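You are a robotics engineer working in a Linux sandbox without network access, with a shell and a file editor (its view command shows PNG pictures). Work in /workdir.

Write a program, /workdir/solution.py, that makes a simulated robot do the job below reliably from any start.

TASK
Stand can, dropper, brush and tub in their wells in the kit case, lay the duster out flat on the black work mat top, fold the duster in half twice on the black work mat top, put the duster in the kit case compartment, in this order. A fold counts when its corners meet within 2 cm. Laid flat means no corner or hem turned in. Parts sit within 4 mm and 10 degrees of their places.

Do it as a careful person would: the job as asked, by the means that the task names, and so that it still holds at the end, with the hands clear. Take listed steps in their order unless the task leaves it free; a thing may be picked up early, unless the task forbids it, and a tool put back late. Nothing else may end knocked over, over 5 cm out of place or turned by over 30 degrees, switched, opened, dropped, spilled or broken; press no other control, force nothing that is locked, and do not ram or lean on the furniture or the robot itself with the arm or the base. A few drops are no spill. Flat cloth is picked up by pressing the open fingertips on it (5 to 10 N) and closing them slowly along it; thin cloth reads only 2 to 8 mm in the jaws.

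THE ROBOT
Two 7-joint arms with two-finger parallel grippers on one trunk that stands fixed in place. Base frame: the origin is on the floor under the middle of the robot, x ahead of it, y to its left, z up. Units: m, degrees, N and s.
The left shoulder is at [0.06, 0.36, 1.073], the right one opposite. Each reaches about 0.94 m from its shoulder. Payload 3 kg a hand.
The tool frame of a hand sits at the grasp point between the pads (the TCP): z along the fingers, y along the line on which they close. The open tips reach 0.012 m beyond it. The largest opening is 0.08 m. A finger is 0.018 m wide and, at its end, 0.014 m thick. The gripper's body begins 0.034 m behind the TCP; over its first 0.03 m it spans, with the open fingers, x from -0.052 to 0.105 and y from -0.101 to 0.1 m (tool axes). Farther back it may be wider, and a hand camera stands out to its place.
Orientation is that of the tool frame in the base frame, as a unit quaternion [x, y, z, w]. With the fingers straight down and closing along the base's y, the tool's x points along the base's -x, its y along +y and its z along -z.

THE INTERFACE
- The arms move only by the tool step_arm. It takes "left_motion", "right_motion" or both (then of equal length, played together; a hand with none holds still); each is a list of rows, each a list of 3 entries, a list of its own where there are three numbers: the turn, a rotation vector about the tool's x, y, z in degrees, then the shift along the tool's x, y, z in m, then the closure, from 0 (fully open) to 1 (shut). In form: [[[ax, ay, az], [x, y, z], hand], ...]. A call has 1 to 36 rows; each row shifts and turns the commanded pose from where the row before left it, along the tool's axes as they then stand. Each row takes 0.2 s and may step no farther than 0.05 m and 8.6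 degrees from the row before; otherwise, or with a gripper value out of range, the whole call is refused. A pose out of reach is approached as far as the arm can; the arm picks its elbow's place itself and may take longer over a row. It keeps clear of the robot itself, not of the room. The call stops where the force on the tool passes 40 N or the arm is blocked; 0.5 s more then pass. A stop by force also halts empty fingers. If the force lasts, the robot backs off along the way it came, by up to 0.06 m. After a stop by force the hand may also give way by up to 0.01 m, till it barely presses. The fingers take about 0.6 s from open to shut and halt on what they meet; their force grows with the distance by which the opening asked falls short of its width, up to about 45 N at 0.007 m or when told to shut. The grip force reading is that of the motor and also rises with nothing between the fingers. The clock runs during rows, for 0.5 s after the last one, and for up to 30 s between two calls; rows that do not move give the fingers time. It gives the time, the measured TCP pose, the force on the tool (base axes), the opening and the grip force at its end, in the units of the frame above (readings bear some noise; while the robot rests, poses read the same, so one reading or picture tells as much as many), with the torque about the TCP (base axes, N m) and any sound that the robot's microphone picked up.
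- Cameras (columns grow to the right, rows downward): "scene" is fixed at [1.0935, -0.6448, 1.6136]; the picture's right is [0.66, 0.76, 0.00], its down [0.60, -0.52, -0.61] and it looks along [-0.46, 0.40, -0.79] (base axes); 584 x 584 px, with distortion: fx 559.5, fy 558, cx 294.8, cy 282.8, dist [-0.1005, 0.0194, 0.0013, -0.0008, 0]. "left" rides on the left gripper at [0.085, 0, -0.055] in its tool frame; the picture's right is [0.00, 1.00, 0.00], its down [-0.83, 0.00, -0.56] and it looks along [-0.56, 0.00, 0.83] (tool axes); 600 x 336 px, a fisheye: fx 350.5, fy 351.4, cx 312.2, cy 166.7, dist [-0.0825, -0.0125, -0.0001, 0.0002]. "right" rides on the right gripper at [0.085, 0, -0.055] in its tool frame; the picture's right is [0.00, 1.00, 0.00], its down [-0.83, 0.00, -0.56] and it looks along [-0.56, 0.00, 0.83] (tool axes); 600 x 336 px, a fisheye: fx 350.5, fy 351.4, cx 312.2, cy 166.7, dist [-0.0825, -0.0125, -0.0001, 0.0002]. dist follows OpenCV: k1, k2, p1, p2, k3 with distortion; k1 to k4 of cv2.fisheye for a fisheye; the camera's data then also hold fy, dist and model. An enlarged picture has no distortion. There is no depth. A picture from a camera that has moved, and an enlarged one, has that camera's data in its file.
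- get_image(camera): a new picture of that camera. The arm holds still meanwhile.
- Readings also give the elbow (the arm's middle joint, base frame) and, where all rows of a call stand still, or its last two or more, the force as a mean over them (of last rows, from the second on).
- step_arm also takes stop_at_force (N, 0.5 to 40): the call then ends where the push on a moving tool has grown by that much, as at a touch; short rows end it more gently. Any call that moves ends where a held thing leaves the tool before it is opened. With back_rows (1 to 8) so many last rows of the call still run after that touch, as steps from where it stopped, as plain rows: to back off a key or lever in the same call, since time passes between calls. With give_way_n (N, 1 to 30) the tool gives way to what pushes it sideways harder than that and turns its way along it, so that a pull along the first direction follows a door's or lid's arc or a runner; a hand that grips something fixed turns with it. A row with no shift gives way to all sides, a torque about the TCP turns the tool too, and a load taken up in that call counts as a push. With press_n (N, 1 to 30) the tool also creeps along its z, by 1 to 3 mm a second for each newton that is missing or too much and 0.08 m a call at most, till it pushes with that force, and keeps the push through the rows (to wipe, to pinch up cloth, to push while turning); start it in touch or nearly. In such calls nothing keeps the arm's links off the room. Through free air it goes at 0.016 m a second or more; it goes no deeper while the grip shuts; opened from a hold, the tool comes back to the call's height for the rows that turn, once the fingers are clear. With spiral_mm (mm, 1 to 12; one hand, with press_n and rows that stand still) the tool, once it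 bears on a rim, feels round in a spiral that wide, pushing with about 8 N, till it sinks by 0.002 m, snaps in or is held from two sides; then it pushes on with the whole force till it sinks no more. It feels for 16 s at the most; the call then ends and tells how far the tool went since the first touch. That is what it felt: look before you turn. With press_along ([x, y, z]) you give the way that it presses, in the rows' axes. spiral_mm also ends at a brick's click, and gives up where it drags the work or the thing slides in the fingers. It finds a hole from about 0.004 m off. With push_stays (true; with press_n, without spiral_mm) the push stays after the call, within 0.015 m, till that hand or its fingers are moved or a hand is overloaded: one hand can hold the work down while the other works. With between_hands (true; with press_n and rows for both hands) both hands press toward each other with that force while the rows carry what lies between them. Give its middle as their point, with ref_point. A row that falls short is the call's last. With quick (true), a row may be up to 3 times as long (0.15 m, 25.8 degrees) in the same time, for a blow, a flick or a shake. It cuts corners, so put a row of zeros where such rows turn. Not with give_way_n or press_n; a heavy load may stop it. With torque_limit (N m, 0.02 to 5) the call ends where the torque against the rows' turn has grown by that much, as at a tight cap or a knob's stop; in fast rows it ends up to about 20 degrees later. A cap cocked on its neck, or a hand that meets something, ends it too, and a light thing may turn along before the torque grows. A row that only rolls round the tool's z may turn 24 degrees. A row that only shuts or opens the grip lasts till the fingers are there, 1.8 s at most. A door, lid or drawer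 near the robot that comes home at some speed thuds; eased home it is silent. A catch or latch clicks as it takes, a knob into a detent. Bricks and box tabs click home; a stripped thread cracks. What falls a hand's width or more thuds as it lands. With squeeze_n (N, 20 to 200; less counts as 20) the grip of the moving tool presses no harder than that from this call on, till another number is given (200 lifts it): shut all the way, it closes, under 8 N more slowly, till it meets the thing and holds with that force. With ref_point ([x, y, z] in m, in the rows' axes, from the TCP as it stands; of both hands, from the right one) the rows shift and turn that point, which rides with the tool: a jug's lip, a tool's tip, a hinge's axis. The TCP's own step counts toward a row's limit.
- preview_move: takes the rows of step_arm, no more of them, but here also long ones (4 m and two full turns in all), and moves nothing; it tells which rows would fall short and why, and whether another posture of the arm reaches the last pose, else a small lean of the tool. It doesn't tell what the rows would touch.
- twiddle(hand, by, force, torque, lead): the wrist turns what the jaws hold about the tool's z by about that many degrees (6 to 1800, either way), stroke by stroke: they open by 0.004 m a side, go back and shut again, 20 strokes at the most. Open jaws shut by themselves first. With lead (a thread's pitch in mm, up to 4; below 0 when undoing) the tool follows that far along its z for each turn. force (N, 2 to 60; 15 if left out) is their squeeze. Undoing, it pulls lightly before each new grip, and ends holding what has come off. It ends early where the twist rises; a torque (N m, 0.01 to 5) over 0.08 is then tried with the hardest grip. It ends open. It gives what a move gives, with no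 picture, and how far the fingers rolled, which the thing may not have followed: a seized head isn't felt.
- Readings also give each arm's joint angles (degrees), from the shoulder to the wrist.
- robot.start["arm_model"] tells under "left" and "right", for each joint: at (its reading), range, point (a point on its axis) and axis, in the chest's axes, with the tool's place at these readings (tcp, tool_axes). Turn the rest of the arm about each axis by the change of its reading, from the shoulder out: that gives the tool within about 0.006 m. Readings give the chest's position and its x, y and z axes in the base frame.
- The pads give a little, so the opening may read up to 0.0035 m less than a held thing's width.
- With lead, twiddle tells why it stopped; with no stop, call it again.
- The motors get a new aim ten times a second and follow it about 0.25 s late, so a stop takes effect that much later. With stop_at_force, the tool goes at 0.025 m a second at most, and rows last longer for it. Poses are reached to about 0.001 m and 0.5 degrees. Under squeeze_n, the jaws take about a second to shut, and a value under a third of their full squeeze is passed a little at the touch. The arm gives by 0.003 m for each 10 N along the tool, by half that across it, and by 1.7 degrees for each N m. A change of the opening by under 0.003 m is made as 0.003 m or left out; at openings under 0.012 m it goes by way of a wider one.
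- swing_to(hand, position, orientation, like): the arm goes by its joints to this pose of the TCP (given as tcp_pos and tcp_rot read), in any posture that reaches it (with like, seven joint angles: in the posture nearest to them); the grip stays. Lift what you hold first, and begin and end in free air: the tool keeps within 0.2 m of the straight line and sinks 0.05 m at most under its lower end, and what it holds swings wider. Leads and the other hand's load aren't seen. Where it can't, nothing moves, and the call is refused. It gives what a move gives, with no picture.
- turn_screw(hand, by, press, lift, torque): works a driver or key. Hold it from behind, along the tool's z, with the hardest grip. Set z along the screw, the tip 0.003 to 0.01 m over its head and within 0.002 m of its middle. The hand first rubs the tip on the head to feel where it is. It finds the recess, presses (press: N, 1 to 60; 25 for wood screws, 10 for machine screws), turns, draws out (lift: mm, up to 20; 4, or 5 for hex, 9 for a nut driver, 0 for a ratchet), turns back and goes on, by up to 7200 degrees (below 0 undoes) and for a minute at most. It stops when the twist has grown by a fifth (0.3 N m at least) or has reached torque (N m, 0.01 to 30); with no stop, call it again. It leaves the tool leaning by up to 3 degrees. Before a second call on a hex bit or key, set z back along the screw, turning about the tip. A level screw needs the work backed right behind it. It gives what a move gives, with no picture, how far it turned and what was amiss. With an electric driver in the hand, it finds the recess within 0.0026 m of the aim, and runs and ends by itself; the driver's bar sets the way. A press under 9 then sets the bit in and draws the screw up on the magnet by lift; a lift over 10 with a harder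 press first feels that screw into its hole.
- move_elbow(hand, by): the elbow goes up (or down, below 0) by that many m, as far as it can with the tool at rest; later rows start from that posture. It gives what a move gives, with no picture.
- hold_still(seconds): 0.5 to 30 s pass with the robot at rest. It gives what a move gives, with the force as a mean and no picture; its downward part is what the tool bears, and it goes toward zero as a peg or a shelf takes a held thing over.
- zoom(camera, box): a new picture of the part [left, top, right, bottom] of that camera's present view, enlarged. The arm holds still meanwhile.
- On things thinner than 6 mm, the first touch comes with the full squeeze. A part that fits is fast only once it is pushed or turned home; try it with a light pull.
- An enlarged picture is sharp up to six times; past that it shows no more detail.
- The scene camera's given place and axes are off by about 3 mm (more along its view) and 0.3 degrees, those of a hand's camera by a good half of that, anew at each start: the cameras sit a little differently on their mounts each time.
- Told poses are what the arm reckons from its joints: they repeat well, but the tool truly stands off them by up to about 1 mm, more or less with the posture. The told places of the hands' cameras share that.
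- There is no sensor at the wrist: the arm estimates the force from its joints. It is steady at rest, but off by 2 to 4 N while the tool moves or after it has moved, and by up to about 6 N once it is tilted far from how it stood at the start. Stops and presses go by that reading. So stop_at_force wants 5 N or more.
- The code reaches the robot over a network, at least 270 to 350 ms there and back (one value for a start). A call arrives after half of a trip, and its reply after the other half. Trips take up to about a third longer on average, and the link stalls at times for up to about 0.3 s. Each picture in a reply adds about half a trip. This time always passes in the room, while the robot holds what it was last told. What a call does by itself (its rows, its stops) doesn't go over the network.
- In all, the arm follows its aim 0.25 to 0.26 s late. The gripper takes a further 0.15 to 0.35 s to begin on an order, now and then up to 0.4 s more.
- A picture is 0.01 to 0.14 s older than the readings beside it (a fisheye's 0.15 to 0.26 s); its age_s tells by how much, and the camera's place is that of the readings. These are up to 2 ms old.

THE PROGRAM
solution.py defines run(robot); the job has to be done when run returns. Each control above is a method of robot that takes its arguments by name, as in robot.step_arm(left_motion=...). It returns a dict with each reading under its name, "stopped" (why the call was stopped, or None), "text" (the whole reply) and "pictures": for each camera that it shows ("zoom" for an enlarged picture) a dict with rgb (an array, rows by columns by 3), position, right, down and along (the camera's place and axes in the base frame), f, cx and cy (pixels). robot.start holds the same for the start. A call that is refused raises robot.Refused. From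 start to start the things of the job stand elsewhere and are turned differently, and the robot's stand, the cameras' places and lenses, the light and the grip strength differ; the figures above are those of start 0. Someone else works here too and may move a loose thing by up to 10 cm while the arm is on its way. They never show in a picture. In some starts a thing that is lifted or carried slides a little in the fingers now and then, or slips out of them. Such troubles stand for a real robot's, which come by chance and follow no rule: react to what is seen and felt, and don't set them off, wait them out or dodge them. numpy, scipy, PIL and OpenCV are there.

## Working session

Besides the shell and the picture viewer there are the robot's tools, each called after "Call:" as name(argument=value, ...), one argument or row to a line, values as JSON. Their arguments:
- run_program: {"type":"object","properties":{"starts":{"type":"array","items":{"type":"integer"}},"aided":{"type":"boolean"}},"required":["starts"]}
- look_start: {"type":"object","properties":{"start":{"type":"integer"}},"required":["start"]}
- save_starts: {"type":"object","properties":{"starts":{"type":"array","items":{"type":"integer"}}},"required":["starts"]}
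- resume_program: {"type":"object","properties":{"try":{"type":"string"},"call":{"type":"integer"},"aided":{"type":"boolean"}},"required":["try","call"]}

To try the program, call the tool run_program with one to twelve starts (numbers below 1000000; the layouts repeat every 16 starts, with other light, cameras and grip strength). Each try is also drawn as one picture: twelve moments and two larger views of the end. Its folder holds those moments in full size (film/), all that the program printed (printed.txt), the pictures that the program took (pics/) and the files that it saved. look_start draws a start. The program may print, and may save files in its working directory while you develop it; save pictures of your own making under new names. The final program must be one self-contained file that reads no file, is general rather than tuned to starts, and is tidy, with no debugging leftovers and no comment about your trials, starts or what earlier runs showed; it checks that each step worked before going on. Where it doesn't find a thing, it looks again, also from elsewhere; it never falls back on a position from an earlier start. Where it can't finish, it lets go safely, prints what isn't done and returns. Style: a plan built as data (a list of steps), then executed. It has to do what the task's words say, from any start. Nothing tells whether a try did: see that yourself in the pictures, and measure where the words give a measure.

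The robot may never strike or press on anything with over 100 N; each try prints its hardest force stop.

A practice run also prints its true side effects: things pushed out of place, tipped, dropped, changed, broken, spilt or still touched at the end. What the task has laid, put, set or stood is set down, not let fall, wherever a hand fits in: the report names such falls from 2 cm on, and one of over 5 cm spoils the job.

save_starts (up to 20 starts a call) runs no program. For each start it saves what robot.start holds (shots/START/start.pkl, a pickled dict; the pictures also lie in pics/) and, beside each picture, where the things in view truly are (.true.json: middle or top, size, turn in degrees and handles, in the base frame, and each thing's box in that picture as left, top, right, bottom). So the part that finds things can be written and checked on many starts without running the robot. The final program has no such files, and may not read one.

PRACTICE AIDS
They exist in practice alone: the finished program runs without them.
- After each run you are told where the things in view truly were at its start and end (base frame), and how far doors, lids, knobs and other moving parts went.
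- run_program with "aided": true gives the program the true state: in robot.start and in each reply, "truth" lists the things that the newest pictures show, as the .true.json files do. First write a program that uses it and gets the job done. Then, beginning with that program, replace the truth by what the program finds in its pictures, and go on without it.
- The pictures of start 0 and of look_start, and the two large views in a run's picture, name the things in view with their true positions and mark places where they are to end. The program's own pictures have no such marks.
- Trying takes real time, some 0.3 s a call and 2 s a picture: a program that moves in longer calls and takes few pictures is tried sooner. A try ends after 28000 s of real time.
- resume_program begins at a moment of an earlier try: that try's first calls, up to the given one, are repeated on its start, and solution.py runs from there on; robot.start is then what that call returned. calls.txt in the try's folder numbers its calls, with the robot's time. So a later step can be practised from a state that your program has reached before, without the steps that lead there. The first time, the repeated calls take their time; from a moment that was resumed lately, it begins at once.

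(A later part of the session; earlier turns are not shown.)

Call:
run_program(
  starts=[211,212,213,223,209,5,6,7,216,219,4,10],
  aided=true,
)

```text
start 211: the program ran to its end; ended at 537 s after 197 calls; force stops 0; side effects: none; picture: runs/087_start211/film.png
truly, at the start (base frame, m): spray can middle [0.933, -0.355, 0.794], turned -153.0 degrees; oil dropper middle [0.583, -0.359, 0.777], turned -29.0 degrees; dusting brush middle [0.645, -0.38, 0.785], turned -97.0 degrees; swab tub middle [0.722, -0.35, 0.779], turned -81.0 degrees; duster middle [0.676, 0.133, 0.756], its own corners [[0.591, 0.223, 0.746], [0.574, 0.04, 0.745], [0.784, 0.044, 0.745], [0.783, 0.225, 0.745]], 55% lying open; black work mat top top [0.73, -0.145, 0.742], turned -90.0 degrees; kit case compartment top [0.675, -0.517, 0.744], turned -90.0 degrees; rag dish middle [0.679, 0.133, 0.751], turned -89.0 degrees; new battery middle [0.62, 0.288, 0.771], turned -82.0 degrees; thick lens middle [0.718, 0.36, 0.85], turned -90.0 degrees; reflector cup middle [0.718, 0.36, 0.833], turned -90.0 degrees; lantern head middle [0.718, 0.36, 0.825], turned -90.0 degrees; kit case middle [0.71, -0.517, 0.757], turned -90.0 degrees
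truly, at the end (base frame, m): spray can middle [0.933, -0.355, 0.794], turned -153.0 degrees; oil dropper middle [0.583, -0.359, 0.777], turned -29.0 degrees; dusting brush middle [0.645, -0.38, 0.785], turned -97.0 degrees; swab tub middle [0.802, -0.382, 0.779], turned -82.0 degrees; duster middle [0.77, -0.113, 0.748], its own corners [[0.786, -0.004, 0.749], [0.804, -0.262, 0.744], [0.633, -0.193, 0.744], [0.744, 0.038, 0.741]], 61% lying open; black work mat top top [0.73, -0.145, 0.742], turned -90.0 degrees; kit case compartment top [0.675, -0.517, 0.744], turned -90.0 degrees; thick lens middle [0.718, 0.36, 0.85], turned -90.0 degrees; reflector cup middle [0.718, 0.36, 0.833], turned -90.0 degrees; lantern head middle [0.718, 0.36, 0.825], turned -90.0 degrees; kit case middle [0.71, -0.517, 0.757], turned -90.0 degrees; new battery middle [0.62, 0.288, 0.771], turned -82.0 degrees; lantern body middle [0.718, 0.36, 0.769], turned -90.0 degrees; sponge middle [0.2, -0.67, 0.776]
lay the duster flat: it does not look right
fold the duster once: the right hand has pinched 0.0 mm of cloth
lay the duster flat: it does not look right
lay the duster flat: it does not look right
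lay the duster flat: it does not look right
open the duster out on the mat: it does not look right
open the duster out on the mat: the left arm fell short
open the duster out on the mat: the left arm fell short
open the duster out on the mat: the left arm fell short
not done: open the duster out on the mat; lay the duster flat; fold the duster once; fold the duster again

start 212: the program ran to its end; ended at 449 s after 174 calls; force stops 0; side effects: none; picture: runs/087_start212/film.png
truly, at the start (base frame, m): spray can middle [0.896, -0.428, 0.794], turned 105.0 degrees; oil dropper middle [0.709, -0.367, 0.777], turned 77.0 degrees; dusting brush middle [0.78, -0.343, 0.785], turned 126.0 degrees; swab tub middle [0.847, -0.353, 0.779], turned 93.0 degrees; duster middle [0.672, 0.145, 0.756], its own corners [[0.592, 0.24, 0.746], [0.564, 0.058, 0.745], [0.774, 0.051, 0.745], [0.784, 0.231, 0.745]], 54% lying open; black work mat top top [0.73, -0.145, 0.742], turned -90.0 degrees; kit case compartment top [0.675, -0.517, 0.744], turned -90.0 degrees; rag dish middle [0.674, 0.145, 0.751], turned -92.0 degrees; new battery middle [0.62, 0.288, 0.771], turned -82.0 degrees; sponge middle [0.2, -0.67, 0.776]; kit case middle [0.71, -0.517, 0.757], turned -90.0 degrees; thick lens middle [0.718, 0.36, 0.85], turned -90.0 degrees
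truly, at the end (base frame, m): spray can middle [0.896, -0.428, 0.794], turned 105.0 degrees; oil dropper middle [0.709, -0.367, 0.777], turned 77.0 degrees; dusting brush middle [0.78, -0.343, 0.785], turned 126.0 degrees; swab tub middle [0.847, -0.353, 0.779], turned 93.0 degrees; duster middle [0.74, -0.129, 0.747], its own corners [[0.664, 0.021, 0.743], [0.664, -0.249, 0.743], [0.79, -0.272, 0.744], [0.788, -0.009, 0.745]], 66% lying open; black work mat top top [0.73, -0.145, 0.742], turned -90.0 degrees; kit case compartment top [0.675, -0.517, 0.744], turned -90.0 degrees; thick lens middle [0.718, 0.36, 0.85], turned -90.0 degrees; reflector cup middle [0.718, 0.36, 0.833], turned -90.0 degrees; lantern head middle [0.718, 0.36, 0.825], turned -90.0 degrees; light puck middle [0.718, 0.36, 0.826], turned -90.0 degrees; kit case middle [0.71, -0.517, 0.757], turned -90.0 degrees; new battery middle [0.62, 0.288, 0.771], turned -82.0 degrees; lantern body middle [0.718, 0.36, 0.769], turned -90.0 degrees; sponge middle [0.2, -0.67, 0.776]
lay the duster flat: it does not look right
lay the duster flat: it does not look right
open the duster out on the mat: it does not look right
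open the duster out on the mat: it does not look right
open the duster out on the mat: it does not look right
open the duster out on the mat: it does not look right
open the duster out on the mat: it does not look right
open the duster out on the mat: it does not look right
not done: open the duster out on the mat; lay the duster flat; fold the duster once; fold the duster again

start 213: the program ran to its end; ended at 202 s after 78 calls; force stops 0; side effects: ck oil on the floor; picture: runs/087_start213/film.png
truly, at the start (base frame, m): spray can middle [0.881, -0.376, 0.794], turned 160.0 degrees; oil dropper middle [0.586, -0.354, 0.777], turned 40.0 degrees; dusting brush middle [0.667, -0.329, 0.786], turned -104.0 degrees; swab tub middle [0.732, -0.362, 0.779], turned -95.0 degrees; duster middle [0.668, 0.14, 0.756], its own corners [[0.582, 0.23, 0.746], [0.566, 0.047, 0.745], [0.776, 0.052, 0.745], [0.774, 0.233, 0.745]], 54% lying open; black work mat top top [0.73, -0.145, 0.742], turned -90.0 degrees; kit case compartment top [0.675, -0.517, 0.744], turned -90.0 degrees; rag dish middle [0.67, 0.14, 0.751], turned -89.0 degrees; kit case middle [0.71, -0.517, 0.757], turned -90.0 degrees; new battery middle [0.62, 0.288, 0.771], turned -82.0 degrees; thick lens middle [0.718, 0.36, 0.85], turned -90.0 degrees; reflector cup middle [0.718, 0.36, 0.833], turned -90.0 degrees; lantern head middle [0.718, 0.36, 0.825], turned -90.0 degrees
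truly, at the end (base frame, m): spray can middle [0.881, -0.376, 0.794], turned 160.0 degrees; dusting brush middle [0.627, -0.33, 0.754], turned -79.0 degrees; swab tub middle [0.737, -0.367, 0.779], turned -95.0 degrees; duster middle [0.69, -0.203, 0.746], its own corners [[0.783, -0.178, 0.743], [0.774, -0.181, 0.743], [0.77, -0.173, 0.745], [0.778, -0.175, 0.744]], 27% lying open; black work mat top top [0.73, -0.145, 0.742], turned -90.0 degrees; kit case compartment top [0.675, -0.517, 0.744], turned -90.0 degrees; thick lens middle [0.718, 0.36, 0.85], turned -90.0 degrees; lantern head middle [0.718, 0.36, 0.825], turned -90.0 degrees; kit case middle [0.71, -0.517, 0.757], turned -90.0 degrees; new battery middle [0.62, 0.288, 0.771], turned -82.0 degrees; lantern body middle [0.718, 0.36, 0.769], turned -90.0 degrees; sponge middle [0.2, -0.67, 0.776]
all done
f1 [5,3][6,-1] w3.5/4.6 f2 14 [[1,2],[-7,1],[-1,-5],[7,1]]

start 223: the program ran to its end; ended at 608 s after 229 calls; force stops 0; side effects: none; picture: runs/087_start223/film.png
truly, at the start (base frame, m): spray can middle [0.836, -0.36, 0.794], turned -116.0 degrees; oil dropper middle [0.583, -0.36, 0.777], turned -171.0 degrees; dusting brush middle [0.677, -0.369, 0.785], turned 157.0 degrees; swab tub middle [0.757, -0.357, 0.779], turned -82.0 degrees; duster middle [0.677, 0.149, 0.756], its own corners [[0.595, 0.242, 0.746], [0.57, 0.06, 0.745], [0.78, 0.056, 0.745], [0.787, 0.236, 0.745]], 54% lying open; black work mat top top [0.73, -0.145, 0.742], turned -90.0 degrees; kit case compartment top [0.675, -0.517, 0.744], turned -90.0 degrees; rag dish middle [0.679, 0.148, 0.751], turned -92.0 degrees; new battery middle [0.62, 0.288, 0.771], turned -82.0 degrees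; thick lens middle [0.718, 0.36, 0.85], turned -90.0 degrees; reflector cup middle [0.718, 0.36, 0.833], turned -90.0 degrees; lantern head middle [0.718, 0.36, 0.825], turned -90.0 degrees; kit case middle [0.71, -0.517, 0.757], turned -90.0 degrees; scrap tray middle [0.862, 0.26, 0.755], turned -90.0 degrees; lantern body middle [0.718, 0.36, 0.769], turned -90.0 degrees; sponge middle [0.2, -0.67, 0.776]
truly, at the end (base frame, m): spray can middle [0.836, -0.36, 0.794], turned -116.0 degrees; oil dropper middle [0.583, -0.36, 0.777], turned -171.0 degrees; dusting brush middle [0.699, -0.328, 0.755], turned 128.0 degrees; swab tub middle [0.758, -0.357, 0.779], turned -82.0 degrees; duster middle [0.679, -0.154, 0.745], its own corners [[0.835, -0.054, 0.755], [0.757, -0.311, 0.756], [0.561, -0.261, 0.745], [0.589, 0.004, 0.743]], 89% lying open; black work mat top top [0.73, -0.145, 0.742], turned -90.0 degrees; kit case compartment top [0.675, -0.517, 0.744], turned -90.0 degrees; thick lens middle [0.718, 0.36, 0.85], turned -90.0 degrees; reflector cup middle [0.718, 0.36, 0.833], turned -90.0 degrees; lantern head middle [0.718, 0.36, 0.825], turned -90.0 degrees; kit case middle [0.71, -0.517, 0.757], turned -90.0 degrees; new battery middle [0.62, 0.288, 0.771], turned -82.0 degrees; lantern body middle [0.718, 0.36, 0.769], turned -90.0 degrees; sponge middle [0.2, -0.67, 0.776]
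lay the duster flat: it does not look right
lay the duster flat: it does not look right
open the duster out on the mat: the right hand has pinched 0.0 mm of cloth
lay the duster flat: it does not look right
lay the duster flat: it does not look right
lay the duster flat: it does not look right
lay the duster flat: it does not look right
lay the duster flat: it does not look right
not done: open the duster out on the mat; lay the duster flat; fold the duster once; fold the duster again

start 209: the program ran to its end; ended at 459 s after 175 calls; force stops 5, the hardest at 40 N; side effects: ck brush on the floor; picture: runs/087_start209/film.png
truly, at the start (base frame, m): spray can middle [0.773, -0.356, 0.794], turned -177.0 degrees; oil dropper middle [0.687, -0.364, 0.777], turned 154.0 degrees; dusting brush middle [0.614, -0.33, 0.786], turned 77.0 degrees; swab tub middle [0.942, -0.356, 0.779], turned -161.0 degrees; duster middle [0.738, 0.13, 0.756], its own corners [[0.653, 0.221, 0.746], [0.634, 0.039, 0.745], [0.844, 0.04, 0.745], [0.845, 0.221, 0.745]], 54% lying open; black work mat top top [0.78, -0.145, 0.742], turned -90.0 degrees; kit case compartment top [0.725, -0.517, 0.744], turned -90.0 degrees
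truly, at the end (base frame, m): spray can middle [0.773, -0.356, 0.794], turned -177.0 degrees; oil dropper middle [0.687, -0.364, 0.777], turned 154.0 degrees; dusting brush middle [0.546, -0.35, 0.014], turned 118.0 degrees; swab tub middle [0.942, -0.356, 0.779], turned -161.0 degrees; duster middle [0.811, -0.149, 0.745], its own corners [[0.678, -0.033, 0.744], [0.717, -0.298, 0.743], [0.811, -0.255, 0.744], [0.863, 0.003, 0.747]], 74% lying open; black work mat top top [0.78, -0.145, 0.742], turned -90.0 degrees; kit case compartment top [0.725, -0.517, 0.744], turned -90.0 degrees; thick lens middle [0.768, 0.36, 0.85], turned -90.0 degrees; reflector cup middle [0.768, 0.36, 0.833], turned -90.0 degrees; new battery middle [0.67, 0.288, 0.771], turned -82.0 degrees; lantern head middle [0.768, 0.36, 0.825], turned -90.0 degrees; kit case middle [0.76, -0.517, 0.757], turned -90.0 degrees; sponge middle [0.25, -0.67, 0.776]; lantern body middle [0.768, 0.36, 0.769], turned -90.0 degrees
lay the duster flat: it does not look right
lay the duster flat: it does not look right
lay the duster flat: it does not look right
open the duster out on the mat: the right hand has pinched 0.0 mm of cloth
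open the duster out on the mat: the right hand has pinched 0.0 mm of cloth
lay the duster flat: e tool passed its limit at 40 N (the readings are from after the stop)
lay the duster flat: e tool passed its limit at 40 N (the readings are from after the stop)
lay the duster flat: e tool passed its limit at 40 N (the readings are from after the stop)
lay the duster flat: e tool passed its limit at 40 N (the readings are from after the stop)
lay the duster flat: e tool passed its limit at 40 N (the readings are from after the stop)
not done: lay the duster flat; fold the duster once; fold the duster again

start 5: the program ran to its end; ended at 207 s after 77 calls; force stops 0; side effects: ck oil on the floor; picture: runs/087_start5/film.png
truly, at the start (base frame, m): spray can middle [0.881, -0.376, 0.794], turned 160.0 degrees; oil dropper middle [0.586, -0.354, 0.777], turned 40.0 degrees; dusting brush middle [0.667, -0.329, 0.786], turned -104.0 degrees; swab tub middle [0.732, -0.362, 0.779], turned -95.0 degrees; duster middle [0.668, 0.14, 0.756], its own corners [[0.582, 0.23, 0.746], [0.566, 0.047, 0.745], [0.776, 0.052, 0.745], [0.774, 0.233, 0.745]], 54% lying open; black work mat top top [0.73, -0.145, 0.742], turned -90.0 degrees; kit case compartment top [0.675, -0.517, 0.744], turned -90.0 degrees; rag dish middle [0.67, 0.14, 0.751], turned -89.0 degrees; new battery middle [0.62, 0.288, 0.771], turned -82.0 degrees; thick lens middle [0.718, 0.36, 0.85], turned -90.0 degrees; reflector cup middle [0.718, 0.36, 0.833], turned -90.0 degrees; lantern head middle [0.718, 0.36, 0.825], turned -90.0 degrees; kit case middle [0.71, -0.517, 0.757], turned -90.0 degrees
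truly, at the end (base frame, m): spray can middle [0.881, -0.376, 0.794], turned 160.0 degrees; oil dropper middle [-0.544, -0.746, 0.011], turned 102.0 degrees; dusting brush middle [0.621, -0.337, 0.754], turned -85.0 degrees; swab tub middle [0.732, -0.368, 0.779], turned -96.0 degrees; duster middle [0.692, -0.2, 0.746], its own corners [[0.785, -0.17, 0.743], [0.774, -0.175, 0.743], [0.771, -0.165, 0.745], [0.777, -0.168, 0.744]], 27% lying open; black work mat top top [0.73, -0.145, 0.742], turned -90.0 degrees; kit case compartment top [0.675, -0.517, 0.744], turned -90.0 degrees; thick lens middle [0.718, 0.36, 0.85], turned -90.0 degrees; reflector cup middle [0.718, 0.36, 0.833], turned -90.0 degrees; lantern head middle [0.718, 0.36, 0.825], turned -90.0 degrees; kit case middle [0.71, -0.517, 0.757], turned -90.0 degrees; new battery middle [0.62, 0.288, 0.771], turned -82.0 degrees; lantern body middle [0.718, 0.36, 0.769], turned -90.0 degrees; sponge middle [0.2, -0.67, 0.776]
all done
f1 [7,5][4,1] w3.6/4.6 f2 15 [[0,1],[-7,2],[-1,-6],[8,2]]

start 6: the program ran to its end; ended at 310 s after 119 calls; force stops 0; side effects: none; picture: runs/087_start6/film.png
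truly, at the start (base frame, m): spray can middle [0.936, -0.42, 0.794], turned 52.0 degrees; oil dropper middle [0.616, -0.37, 0.777], turned -17.0 degrees; dusting brush middle [0.557, -0.382, 0.785], turned -79.0 degrees; swab tub middle [0.767, -0.352, 0.779], turned 163.0 degrees; duster middle [0.676, 0.137, 0.756], its own corners [[0.582, 0.217, 0.746], [0.584, 0.033, 0.745], [0.793, 0.06, 0.745], [0.772, 0.24, 0.745]], 54% lying open; black work mat top top [0.73, -0.145, 0.742], turned -90.0 degrees; kit case compartment top [0.675, -0.517, 0.744], turned -90.0 degrees; rag dish middle [0.679, 0.137, 0.751], turned -83.0 degrees; new battery middle [0.62, 0.288, 0.771], turned -82.0 degrees; thick lens middle [0.718, 0.36, 0.85], turned -90.0 degrees; lantern head middle [0.718, 0.36, 0.825], turned -90.0 degrees; kit case middle [0.71, -0.517, 0.757], turned -90.0 degrees
truly, at the end (base frame, m): spray can middle [0.936, -0.42, 0.794], turned 52.0 degrees; oil dropper middle [0.616, -0.37, 0.777], turned -17.0 degrees; dusting brush middle [0.557, -0.382, 0.785], turned -79.0 degrees; swab tub middle [0.75, -0.375, 0.779], turned 159.0 degrees; duster middle [0.688, -0.196, 0.748], its own corners [[0.75, -0.113, 0.743], [0.765, -0.185, 0.746], [0.776, -0.185, 0.743], [0.782, -0.172, 0.744]], 31% lying open; black work mat top top [0.73, -0.145, 0.742], turned -90.0 degrees; kit case compartment top [0.675, -0.517, 0.744], turned -90.0 degrees; thick lens middle [0.718, 0.36, 0.85], turned -90.0 degrees; lantern head middle [0.718, 0.36, 0.825], turned -90.0 degrees; kit case middle [0.71, -0.517, 0.757], turned -90.0 degrees; new battery middle [0.62, 0.288, 0.771], turned -82.0 degrees; lantern body middle [0.718, 0.36, 0.769], turned -90.0 degrees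; sponge middle [0.2, -0.67, 0.776]
lay the duster flat: it does not look right
fold the duster again: the left arm fell short
all done
f1 [27,-13][2,-12] w59.7/59.7 f1 [27,-13][2,-12] w3.6/3.3 f2 77 [[-35,41],[4,-21],[15,-17],[16,-3]]

start 7: the program ran to its end; ended at 374 s after 137 calls; force stops 0; side effects: ck brush on the floor; picture: runs/087_start7/film.png
truly, at the start (base frame, m): spray can middle [0.898, -0.437, 0.794], turned -59.0 degrees; oil dropper middle [0.555, -0.325, 0.777], turned 127.0 degrees; dusting brush middle [0.614, -0.372, 0.785], turned -38.0 degrees; swab tub middle [0.821, -0.338, 0.779], turned 123.0 degrees; duster middle [0.67, 0.126, 0.756], its own corners [[0.59, 0.221, 0.746], [0.562, 0.039, 0.745], [0.772, 0.032, 0.745], [0.782, 0.213, 0.745]], 54% lying open; black work mat top top [0.73, -0.145, 0.742], turned -90.0 degrees; kit case compartment top [0.675, -0.517, 0.744], turned -90.0 degrees; rag dish middle [0.672, 0.126, 0.751], turned -92.0 degrees; thick lens middle [0.718, 0.36, 0.85], turned -90.0 degrees; reflector cup middle [0.718, 0.36, 0.833], turned -90.0 degrees; lantern head middle [0.718, 0.36, 0.825], turned -90.0 degrees; new battery middle [0.62, 0.288, 0.771], turned -82.0 degrees; lantern body middle [0.718, 0.36, 0.769], turned -90.0 degrees; scrap tray middle [0.862, 0.26, 0.755], turned -90.0 degrees; kit case middle [0.71, -0.517, 0.757], turned -90.0 degrees
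truly, at the end (base frame, m): spray can middle [0.898, -0.437, 0.794], turned -59.0 degrees; oil dropper middle [0.547, -0.355, 0.751], turned 164.0 degrees; dusting brush middle [0.3, -0.44, 0.014], turned -44.0 degrees; swab tub middle [0.82, -0.377, 0.779], turned 137.0 degrees; duster middle [0.693, -0.207, 0.748], its own corners [[0.78, -0.176, 0.746], [0.776, -0.178, 0.745], [0.783, -0.188, 0.743], [0.77, -0.176, 0.749]], 27% lying open; black work mat top top [0.73, -0.145, 0.742], turned -90.0 degrees; kit case compartment top [0.675, -0.517, 0.744], turned -90.0 degrees; thick lens middle [0.718, 0.36, 0.85], turned -90.0 degrees; reflector cup middle [0.718, 0.36, 0.833], turned -90.0 degrees; lantern head middle [0.718, 0.36, 0.825], turned -90.0 degrees; kit case middle [0.71, -0.517, 0.757], turned -90.0 degrees; new battery middle [0.62, 0.288, 0.771], turned -82.0 degrees; lantern body middle [0.718, 0.36, 0.769], turned -90.0 degrees; sponge middle [0.2, -0.67, 0.776]
lay the duster flat: it does not look right
open the duster out on the mat: the right hand has pinched 0.0 mm of cloth
all done
f1 [-4,-4][4,-1] w2.8/4.4 bulge right 19 bulge right 19 f2 19 [[1,4],[-2,1],[8,-6],[-8,1]]

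start 216: the program ran to its end; ended at 408 s after 166 calls; force stops 2, the hardest at 40 N; side effects: none; picture: runs/087_start216/film.png
truly, at the start (base frame, m): spray can middle [0.843, -0.365, 0.794], turned -91.0 degrees; oil dropper middle [0.934, -0.329, 0.777], turned 92.0 degrees; dusting brush middle [0.694, -0.348, 0.785], turned 26.0 degrees; swab tub middle [0.785, -0.347, 0.779], turned -89.0 degrees; duster middle [0.676, 0.139, 0.756], its own corners [[0.595, 0.234, 0.746], [0.568, 0.053, 0.745], [0.778, 0.045, 0.745], [0.787, 0.226, 0.745]], 54% lying open; black work mat top top [0.73, -0.145, 0.742], turned -90.0 degrees; kit case compartment top [0.675, -0.517, 0.744], turned -90.0 degrees; kit case middle [0.71, -0.517, 0.757], turned -90.0 degrees; rag dish middle [0.678, 0.139, 0.751], turned -92.0 degrees; new battery middle [0.62, 0.288, 0.771], turned -82.0 degrees; thick lens middle [0.718, 0.36, 0.85], turned -90.0 degrees; reflector cup middle [0.718, 0.36, 0.833], turned -90.0 degrees; lantern head middle [0.718, 0.36, 0.825], turned -90.0 degrees
truly, at the end (base frame, m): spray can middle [0.843, -0.365, 0.794], turned -91.0 degrees; oil dropper middle [0.934, -0.329, 0.777], turned 92.0 degrees; dusting brush middle [0.731, -0.379, 0.754], turned 63.0 degrees; swab tub middle [0.785, -0.347, 0.779], turned -89.0 degrees; duster middle [0.616, -0.159, 0.736], its own corners [[0.783, -0.089, 0.743], [0.672, -0.333, 0.744], [0.539, -0.215, 0.641], [0.567, 0.011, 0.744]], 81% lying open; black work mat top top [0.73, -0.145, 0.742], turned -90.0 degrees; kit case compartment top [0.675, -0.517, 0.744], turned -90.0 degrees; thick lens middle [0.718, 0.36, 0.85], turned -90.0 degrees; reflector cup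 middle [0.718, 0.36, 0.833], turned -90.0 degrees; lantern head middle [0.718, 0.36, 0.825], turned -90.0 degrees; kit case middle [0.71, -0.517, 0.757], turned -90.0 degrees; new battery middle [0.62, 0.288, 0.771], turned -82.0 degrees; lantern body middle [0.718, 0.36, 0.769], turned -90.0 degrees; sponge middle [0.2, -0.67, 0.776]
lay the duster flat: it does not look right
lay the duster flat: it does not look right
lay the duster flat: it does not look right
open the duster out on the mat: the right hand has pinched 0.0 mm of cloth
open the duster out on the mat: the right hand has pinched 0.0 mm of cloth
open the duster out on the mat: the right hand has pinched 0.0 mm of cloth
open the duster out on the mat: the right hand has pinched 0.0 mm of cloth
open the duster out on the mat: the right hand has pinched 0.0 mm of cloth
not done: open the duster out on the mat; lay the duster flat; fold the duster once; fold the duster again

start 219: the program ran to its end; ended at 564 s after 196 calls; force stops 1, the hardest at 40 N; side effects: none; picture: runs/087_start219/film.png
truly, at the start (base frame, m): spray can middle [0.803, -0.343, 0.794], turned 94.0 degrees; oil dropper middle [0.587, -0.369, 0.777], turned 26.0 degrees; dusting brush middle [0.918, -0.423, 0.785], turned -123.0 degrees; swab tub middle [0.673, -0.357, 0.779], turned 119.0 degrees; duster middle [0.677, 0.127, 0.756], its own corners [[0.593, 0.218, 0.746], [0.572, 0.036, 0.745], [0.783, 0.036, 0.745], [0.785, 0.217, 0.745]], 52% lying open; black work mat top top [0.73, -0.145, 0.742], turned -90.0 degrees; kit case compartment top [0.675, -0.517, 0.744], turned -90.0 degrees; sponge middle [0.2, -0.67, 0.776]; rechargeable cell middle [0.16, -0.855, 0.771], turned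 175.0 degrees; cell tray middle [0.125, -0.885, 0.767], turned 180.0 degrees; rag dish middle [0.679, 0.127, 0.751], turned -90.0 degrees; thick lens middle [0.718, 0.36, 0.85], turned -90.0 degrees; reflector cup middle [0.718, 0.36, 0.833], turned -90.0 degrees; lantern head middle [0.718, 0.36, 0.825], turned -90.0 degrees; new battery middle [0.62, 0.288, 0.771], turned -82.0 degrees; scrap tray middle [0.862, 0.26, 0.755], turned -90.0 degrees
truly, at the end (base frame, m): spray can middle [0.804, -0.343, 0.794], turned 94.0 degrees; oil dropper middle [0.587, -0.369, 0.777], turned 26.0 degrees; dusting brush middle [0.918, -0.423, 0.785], turned -123.0 degrees; swab tub middle [0.684, -0.35, 0.764], turned 90.0 degrees; duster middle [0.752, -0.135, 0.747], its own corners [[0.684, 0.004, 0.745], [0.696, -0.265, 0.743], [0.81, -0.264, 0.746], [0.789, -0.001, 0.744]], 60% lying open; black work mat top top [0.73, -0.145, 0.742], turned -90.0 degrees; kit case compartment top [0.675, -0.517, 0.744], turned -90.0 degrees; thick lens middle [0.718, 0.36, 0.85], turned -90.0 degrees; reflector cup middle [0.718, 0.36, 0.833], turned -90.0 degrees; lantern head middle [0.718, 0.36, 0.825], turned -90.0 degrees; kit case middle [0.71, -0.517, 0.757], turned -90.0 degrees; new battery middle [0.62, 0.288, 0.771], turned -82.0 degrees; lantern body middle [0.718, 0.36, 0.769], turned -90.0 degrees; sponge middle [0.2, -0.67, 0.776]
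lay the duster flat: it does not look right
lay the duster flat: the right hand has pinched 0.0 mm of cloth
lay the duster flat: it does not look right
open the duster out on the mat: it does not look right
lay the duster flat: it does not look right
open the duster out on the mat: it does not look right
open the duster out on the mat: it does not look right
lay the duster flat: it does not look right
open the duster out on the mat: it does not look right
not done: open the duster out on the mat; lay the duster flat; fold the duster once; fold the duster again

start 4: the program ran to its end; ended at 336 s after 123 calls; force stops 0; side effects: none; picture: runs/087_start4/film.png
truly, at the start (base frame, m): spray can middle [0.896, -0.428, 0.794], turned 105.0 degrees; oil dropper middle [0.709, -0.367, 0.777], turned 77.0 degrees; dusting brush middle [0.78, -0.343, 0.785], turned 126.0 degrees; swab tub middle [0.847, -0.353, 0.779], turned 93.0 degrees; duster middle [0.672, 0.145, 0.756], its own corners [[0.592, 0.24, 0.746], [0.564, 0.058, 0.745], [0.774, 0.051, 0.745], [0.784, 0.231, 0.745]], 54% lying open; black work mat top top [0.73, -0.145, 0.742], turned -90.0 degrees; kit case compartment top [0.675, -0.517, 0.744], turned -90.0 degrees; kit case middle [0.71, -0.517, 0.757], turned -90.0 degrees; rag dish middle [0.674, 0.145, 0.751], turned -92.0 degrees; new battery middle [0.62, 0.288, 0.771], turned -82.0 degrees; thick lens middle [0.718, 0.36, 0.85], turned -90.0 degrees; reflector cup middle [0.718, 0.36, 0.833], turned -90.0 degrees; lantern head middle [0.718, 0.36, 0.825], turned -90.0 degrees; light puck middle [0.718, 0.36, 0.826], turned -90.0 degrees
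truly, at the end (base frame, m): spray can middle [0.896, -0.428, 0.794], turned 105.0 degrees; oil dropper middle [0.707, -0.367, 0.777], turned 69.0 degrees; dusting brush middle [0.743, -0.374, 0.754], turned 122.0 degrees; swab tub middle [0.847, -0.353, 0.779], turned 93.0 degrees; duster middle [0.698, -0.204, 0.749], its own corners [[0.791, -0.173, 0.743], [0.782, -0.175, 0.743], [0.763, -0.172, 0.743], [0.781, -0.17, 0.747]], 27% lying open; black work mat top top [0.73, -0.145, 0.742], turned -90.0 degrees; kit case compartment top [0.675, -0.517, 0.744], turned -90.0 degrees; thick lens middle [0.718, 0.36, 0.85], turned -90.0 degrees; reflector cup middle [0.718, 0.36, 0.833], turned -90.0 degrees; lantern head middle [0.718, 0.36, 0.825], turned -90.0 degrees; light puck middle [0.718, 0.36, 0.826], turned -90.0 degrees; kit case middle [0.71, -0.517, 0.757], turned -90.0 degrees; new battery middle [0.62, 0.288, 0.771], turned -82.0 degrees; lantern body middle [0.718, 0.36, 0.769], turned -90.0 degrees; sponge middle [0.2, -0.67, 0.776]
lay the duster flat: it does not look right
all done
f1 [-5,-3][-1,2] w3.1/4.3 bulge right 27 f2 28 [[11,4],[3,-1],[-15,-5],[1,3]]

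start 10: the program ran to its end; ended at 421 s after 159 calls; force stops 0; side effects: none; picture: runs/087_start10/film.png
truly, at the start (base frame, m): spray can middle [0.74, -0.37, 0.794], turned -71.0 degrees; oil dropper middle [0.909, -0.355, 0.777], turned -5.0 degrees; dusting brush middle [0.658, -0.367, 0.785], turned 4.0 degrees; swab tub middle [0.585, -0.333, 0.78], turned -92.0 degrees; duster middle [0.673, 0.13, 0.756], its own corners [[0.594, 0.225, 0.746], [0.565, 0.044, 0.745], [0.775, 0.035, 0.745], [0.786, 0.216, 0.745]], 54% lying open; black work mat top top [0.73, -0.145, 0.742], turned -90.0 degrees; kit case compartment top [0.675, -0.517, 0.744], turned -90.0 degrees; thick lens middle [0.718, 0.36, 0.85], turned -90.0 degrees; rag dish middle [0.676, 0.13, 0.751], turned -93.0 degrees; reflector cup middle [0.718, 0.36, 0.833], turned -90.0 degrees; lantern head middle [0.718, 0.36, 0.825], turned -90.0 degrees; new battery middle [0.62, 0.288, 0.771], turned -82.0 degrees; lantern body middle [0.718, 0.36, 0.769], turned -90.0 degrees; scrap tray middle [0.862, 0.26, 0.755], turned -90.0 degrees
truly, at the end (base frame, m): spray can middle [0.74, -0.37, 0.794], turned -71.0 degrees; oil dropper middle [0.909, -0.355, 0.777], turned -5.0 degrees; dusting brush middle [0.658, -0.367, 0.785], turned 4.0 degrees; swab tub middle [0.564, -0.339, 0.78], turned -108.0 degrees; duster middle [0.721, -0.087, 0.756], its own corners [[0.577, -0.092, 0.744], [0.673, -0.159, 0.743], [0.802, -0.119, 0.756], [0.702, -0.152, 0.743]], 31% lying open; black work mat top top [0.73, -0.145, 0.742], turned -90.0 degrees; kit case compartment top [0.675, -0.517, 0.744], turned -90.0 degrees; thick lens middle [0.718, 0.36, 0.85], turned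 -90.0 degrees; reflector cup middle [0.718, 0.36, 0.833], turned -90.0 degrees; lantern head middle [0.718, 0.36, 0.825], turned -90.0 degrees; kit case middle [0.71, -0.517, 0.757], turned -90.0 degrees; new battery middle [0.62, 0.288, 0.771], turned -82.0 degrees; lantern body middle [0.718, 0.36, 0.769], turned -90.0 degrees; sponge middle [0.2, -0.67, 0.776]
lay the duster flat: it does not look right
open the duster out on the mat: stopped in row 3 (right hand): the held thing left the tool
open the duster out on the mat: it does not look right
open the duster out on the mat: it does not look right
open the duster out on the mat: it does not look right
open the duster out on the mat: the right hand has pinched 0.0 mm of cloth
open the duster out on the mat: it does not look right
open the duster out on the mat: it does not look right
not done: open the duster out on the mat; lay the duster flat; fold the duster once; fold the duster again
```

```bash
cd /workdir; cat dev/sq3.py; grep -n "===== lay the duster flat" -A22 runs/087_start212/log.txt | grep -v "REC" | cut -c1-250 | head -30; ls runs/087_start212/pics | head -30
```

```text
"""sq3.py size cols run from to: all top views judged in a run"""
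exec(open('/workdir/dev/t_black.py').read().split("if __name__")[0])
size,cols=int(sys.argv[1]),int(sys.argv[2]); ims=[]
for spec in sys.argv[3:]:
    run,a,b=spec.split(':')
    c=[(p,m,[l for l in ls if 'JUDGE' in l][0].split()[1:5]) for p,m,ls in pictures('/workdir/runs/'+run) if any('JUDGE' in l for l in ls)]
    for p,m,t in c[int(a):int(b)]:
        v=View(pic(p),m); o=find_duster(v,np.array([0.72,-0.55 if t[0]=='5' else -0.17,0]),0.25); R=0.1 if t[0] in '45' else 0.175
        g=np.linspace(R,-R,size); X,Y=np.meshgrid(g+o.middle[0],g+o.middle[1],indexing='ij')
        im=np.clip(v.sample(np.stack([X,Y,np.full_like(X,0.746)],-1)),0,255).astype(np.uint8)[...,::-1].copy()
        cv2.putText(im,run[9:]+' '+' '.join(t),(3,12),0,0.45,(255,255,255),1); ims.append(im)
ims+= [np.zeros_like(ims[0])]*(-len(ims)%cols)
cv2.imwrite('/tmp/m.png',np.vstack([np.hstack(ims[i:i+cols]) for i in range(0,len(ims),cols)]))
40:===== lay the duster flat call 29
41-#30 t=75.8 real=123 l17,r17   | l [0.6796,-0.0033,0.7787] F[-2.7,-0.8,-2.4] w0.0402 g0.0 J[22,53,10,82,-12,45,-60] R0.0 T-0.27 | r [0.6496,-0.2378,0.7795] F[-0.3,0.8,0.7] w0.0402 g0.0 J[16,36,-5,114,6,30,-76] R0.17 T0.26
42-#31 t=78.2 real=127 l4,r4,stop_at_force=7   | l [0.6794,-0.0051,0.7584] F[-1.8,1.8,-1.7] w0.0402 g0.0 J[23,56,10,81,-12,44,-60] R0.0 T-0.11 | r [0.6506,-0.2395,0.7573] F[0.1,0.2,0.8] w0.0402 g0.0 J[17,39,-5,113,6,28,-75] R-0.06 T0.11
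43-#32 t=81.8 real=136 l14,r14,press_n=7,press_along=[-0.0020731951970291073, 0.0008394839625035816, 0.9999974985610472]   | l [0.6997,-0.0085,0.7559] F[-4.2,0.0,6.2] w0.0023 g24.4 J[23,60,10,74,-12,47,-62] R0.16 T-0.29 | r [0.671,-0.2417,0.7556] F[-
44-#33 t=85.3 real=146 l11,r11   | l [0.701,-0.0078,0.9984] F[-1.3,0.6,-1.6] w0.0023 g24.2 J[21,40,13,72,-9,70,-63] R-0.1 T-0.17 | r [0.6708,-0.2428,1.0003] F[-0.3,0.8,-0.1] w0.0023 g33.7 J[16,17,-6,107,1,56,-73] R-0.17 T0.14
45-#34 t=88.0 real=155 l9,r9   | l [0.8772,-0.0112,1.0046] F[-2.7,1.9,-4.9] w0.0023 g24.5 J[19,57,9,57,-13,24,-60] R22.75 T-0.54 | r [0.8824,-0.2493,1.0066] F[-1.3,0.3,-0.4] w0.0023 g33.8 J[10,51,-5,56,4,58,-84] R-10.06 T0.13
46-#35 t=92.6 real=170 l18,r18   | l [0.6581,-0.0158,0.7677] F[-1.4,0.0,-3.8] w0.0023 g24.1 J[23,52,10,86,-12,43,-51] R-0.0 T-0.17 | r [0.6585,-0.2496,0.7662] F[-1.0,0.2,0.6] w0.0023 g33.5 J[15,39,-4,112,4,29,-82] R-0.26 T0.07
47-#36 t=94.0 real=174 l3,r3   | l [0.6658,-0.0169,0.7583] F[-0.9,0.2,0.8] w0.0023 g24.4 J[23,55,10,83,-12,43,-52] R0.05 T-0.10 | r [0.6668,-0.2491,0.7589] F[-1.0,1.2,2.3] w0.0023 g33.6 J[14,40,-4,110,4,29,-83] R-0.31 T0.17
48-#37 t=97.6 real=184 l14,r14,press_n=4,press_along=[0.0007022414585360705, 0.003537045245159393, 0.9999934980627961]   | l [0.6417,-0.0157,0.7561] F[0.6,1.0,2.6] w0.0519 g1.0 J[24,52,10,90,-13,39,-50] R0.37 T-0.07 | r [0.6412,-0.249,0.7566] F[0.9,0
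49-#38 t=99.2 real=186 l4,r4   | l [0.6415,0.0091,0.8541] F[-0.3,-0.9,-2.6] w0.0519 g0.0 J[20,39,12,97,-11,46,-53] R0.1 T-0.07 | r [0.6402,-0.2741,0.8547] F[-1.2,0.5,-1.3] w0.0519 g0.0 J[13,25,-4,120,3,35,-83] R-0.31 T0.24
50-#39 t=103.9 real=191 l17,r17   | l [0.519,0.2491,1.0401] F[-1.9,-0.9,-3.1] w0.0386 g0.0 J[4,-11,9,136,2,55,-78] R0.05 T-0.18 | r [0.5384,-0.1439,1.1286] F[-0.6,0.3,-0.2] w0.0406 g0.2 J[23,-6,1,117,0,69,24] R0.0 T0.04
51-#40 zoom camera=right,box=[176, 18, 446, 287]
52-   JUDGE 1 1 0.886 103 {'name': 'duster', 'centre': [0.72, -0.14, 0.745], 'corners': [[0.83, -0.289, 0.743], [0.869, -0.027, 0.743], [0.624, 0.005, 0.743], [0.606, -0.257, 0.743]], 'top_z': 0.766, 'own_corners': [[0.869, -0.027, 0.743], [0.83, -0.
54-#41 t=108.8 real=197 l17,r17   | l [0.6332,-0.0092,0.7786] F[-3.3,1.3,-3.1] w0.0 g26.4 J[22,48,12,94,-14,40,-53] R0.1 T-0.28 | r [0.6186,-0.2457,0.7791] F[-0.4,0.0,-0.1] w0.0 g26.6 J[16,33,-4,121,5,26,-77] R0.1 T0.15
55-#42 t=110.5 real=200 l4,r4,stop_at_force=7   | l [0.635,-0.0093,0.7573] F[-2.7,-0.1,-2.2] w0.0 g26.4 J[22,50,12,92,-14,39,-53] R0.0 T-0.34 | r [0.6189,-0.2454,0.7584] F[-0.3,0.4,0.9] w0.0 g26.5 J[16,36,-4,121,5,23,-78] R-0.41 T0.19
56-#43 t=113.7 real=207 l12,r12,press_n=4,press_along=[0.003033875939218669, 0.005546999396408576, 0.9999800129975007]   | l [0.6077,-0.0025,0.7561] F[-0.2,0.8,3.7] w0.0 g26.5 J[22,47,12,100,-15,35,-52] R0.01 T-0.28 | r [0.5765,-0.2478,0.7569] F[0.9,
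57-#44 t=115.3 real=210 l4,r4   | l [0.6093,0.0236,0.8518] F[-0.8,1.6,-1.2] w0.0 g26.3 J[17,34,15,106,-12,42,-55] R-0.21 T-0.15 | r [0.5738,-0.2733,0.8547] F[-0.4,1.0,-0.7] w0.0 g26.3 J[14,16,-4,134,3,29,-78] R-0.31 T0.24
58-#45 t=119.4 real=214 l16,r16   | l [0.5194,0.2497,1.0409] F[-4.0,-0.7,-1.6] w0.0402 g0.1 J[2,-11,11,136,2,55,-78] R0.16 T-0.39 | r [0.5385,-0.1434,1.1285] F[-0.8,0.8,-0.2] w0.0402 g0.1 J[19,-6,5,117,1,69,24] R0.0 T-0.02
59-#46 zoom camera=right,box=[176, 18, 446, 288]
60-   JUDGE 2 1 0.946 107 {'name': 'duster', 'centre': [0.685, -0.148, 0.744], 'corners': [[0.787, -0.304, 0.743], [0.845, -0.047, 0.743], [0.589, 0.013, 0.743], [0.55, -0.252, 0.741]], 'top_z': 0.755, 'own_corners': [[0.845, -0.047, 0.743], [0.787, 
62-#47 t=124.7 real=219 l16,r16   | l [0.6005,-0.0025,0.7792] F[0.6,1.1,0.1] w0.0 g26.6 J[20,44,14,102,-16,37,-54] R-0.21 T0.04 | r [0.5649,-0.2409,0.7802] F[0.1,1.4,-0.7] w0.0 g27.0 J[17,27,-3,132,4,21,-71] R0.05 T0.24
--
91:===== lay the duster flat call 67
92-#68 t=175.8 real=302 l18,r18   | l [0.6408,-0.0194,0.7796] F[-1.0,-1.3,-2.1] w0.0402 g0.1 J[21,50,14,90,-16,42,-46] R-0.1 T-0.10 | r [0.6496,-0.2579,0.7787] F[-0.4,-0.1,0.4] w0.0402 g0.1 J[22,37,-12,115,14,30,-92] R0.21 T0.25
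93-#69 t=177.5 real=305 l4,r4,stop_at_force=7   | l [0.6401,-0.0193,0.7573] F[-1.3,1.5,-1.5] w0.0402 g0.0 J[21,52,14,89,-16,41,-45] R-0.05 T-0.17 | r [0.6494,-0.2583,0.7572] F[-0.1,1.0,0.4] w0.0402 g0.1 J[21,39,-10,114,14,28,-92] R-0.0 T0.32
94-#70 t=181.1 real=313 l14,r14,press_n=7,press_along=[0.0006910241740490117, 0.0007188534529015063, 0.9999995028675285]   | l [0.6612,-0.0205,0.7561] F[-2.8,0.4,6.4] w0.0023 g22.9 J[21,55,14,83,-16,43,-46] R0.16 T-0.05 | r [0.6701,-0.2562,0.7559] F[
95-#71 t=189.3 real=331 r8   | r [0.6703,-0.2561,0.7563] F[-1.0,0.7,0.8] w0.0023 g16.7 J[20,42,-10,109,14,30,-92] R-0.16 T0.16
96-#72 t=192.3 real=338 l11,r11   | l [0.6615,-0.0184,0.9986] F[0.6,-0.9,-2.7] w0.0023 g23.4 J[18,34,18,82,-11,66,-49] R-0.05 T0.02 | r [0.67,-0.2577,0.9994] F[-1.7,1.5,-0.6] w0.0023 g16.6 J[22,16,-14,108,5,56,-86] R-0.16 T0.23
97-#73 t=195.1 real=347 l9,r9   | l [0.8778,-0.0113,1.005] F[-1.2,-0.4,-2.5] w0.0023 g23.4 J[16,58,14,57,-19,25,-56] R22.71 T-0.32 | r [0.8821,-0.2491,1.007] F[-0.4,1.2,0.2] w0.0023 g17.1 J[14,51,-12,55,11,59,-87] R-9.95 T0.07
98-#74 t=199.9 real=360 l19,r19   | l [0.6566,-0.0145,0.7684] F[-1.8,-0.1,-2.0] w0.0023 g23.3 J[20,53,14,86,-17,43,-48] R0.1 T-0.31 | r [0.6586,-0.2509,0.7662] F[-0.4,1.1,0.7] w0.0023 g16.6 J[22,39,-11,112,15,29,-90] R-0.26 T0.10
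000_left.json
000_left.png
000_right.json
000_right.png
000_scene.json
000_scene.png
003_scene.json
003_scene.png
005_zoom.json
005_zoom.png
008_zoom.json
008_zoom.png
010_zoom.json
010_zoom.png
013_zoom.json
013_zoom.png
015_zoom.json
015_zoom.png
019_scene.json
019_scene.png
023_zoom.json
023_zoom.png
037_zoom.json
037_zoom.png
053_zoom.json
053_zoom.png
061_zoom.json
061_zoom.png
069_zoom.json
069_zoom.png
```

```bash
cd /workdir; python3 dev/sq3.py 250 6 087_start212:0:3 087_start211:0:3 087_start223:0:3 087_start216:0:3 087_start219:0:3 087_start10:0:3 086_start211:0:3 086_start223:0:3
```

```text
(no output)
```

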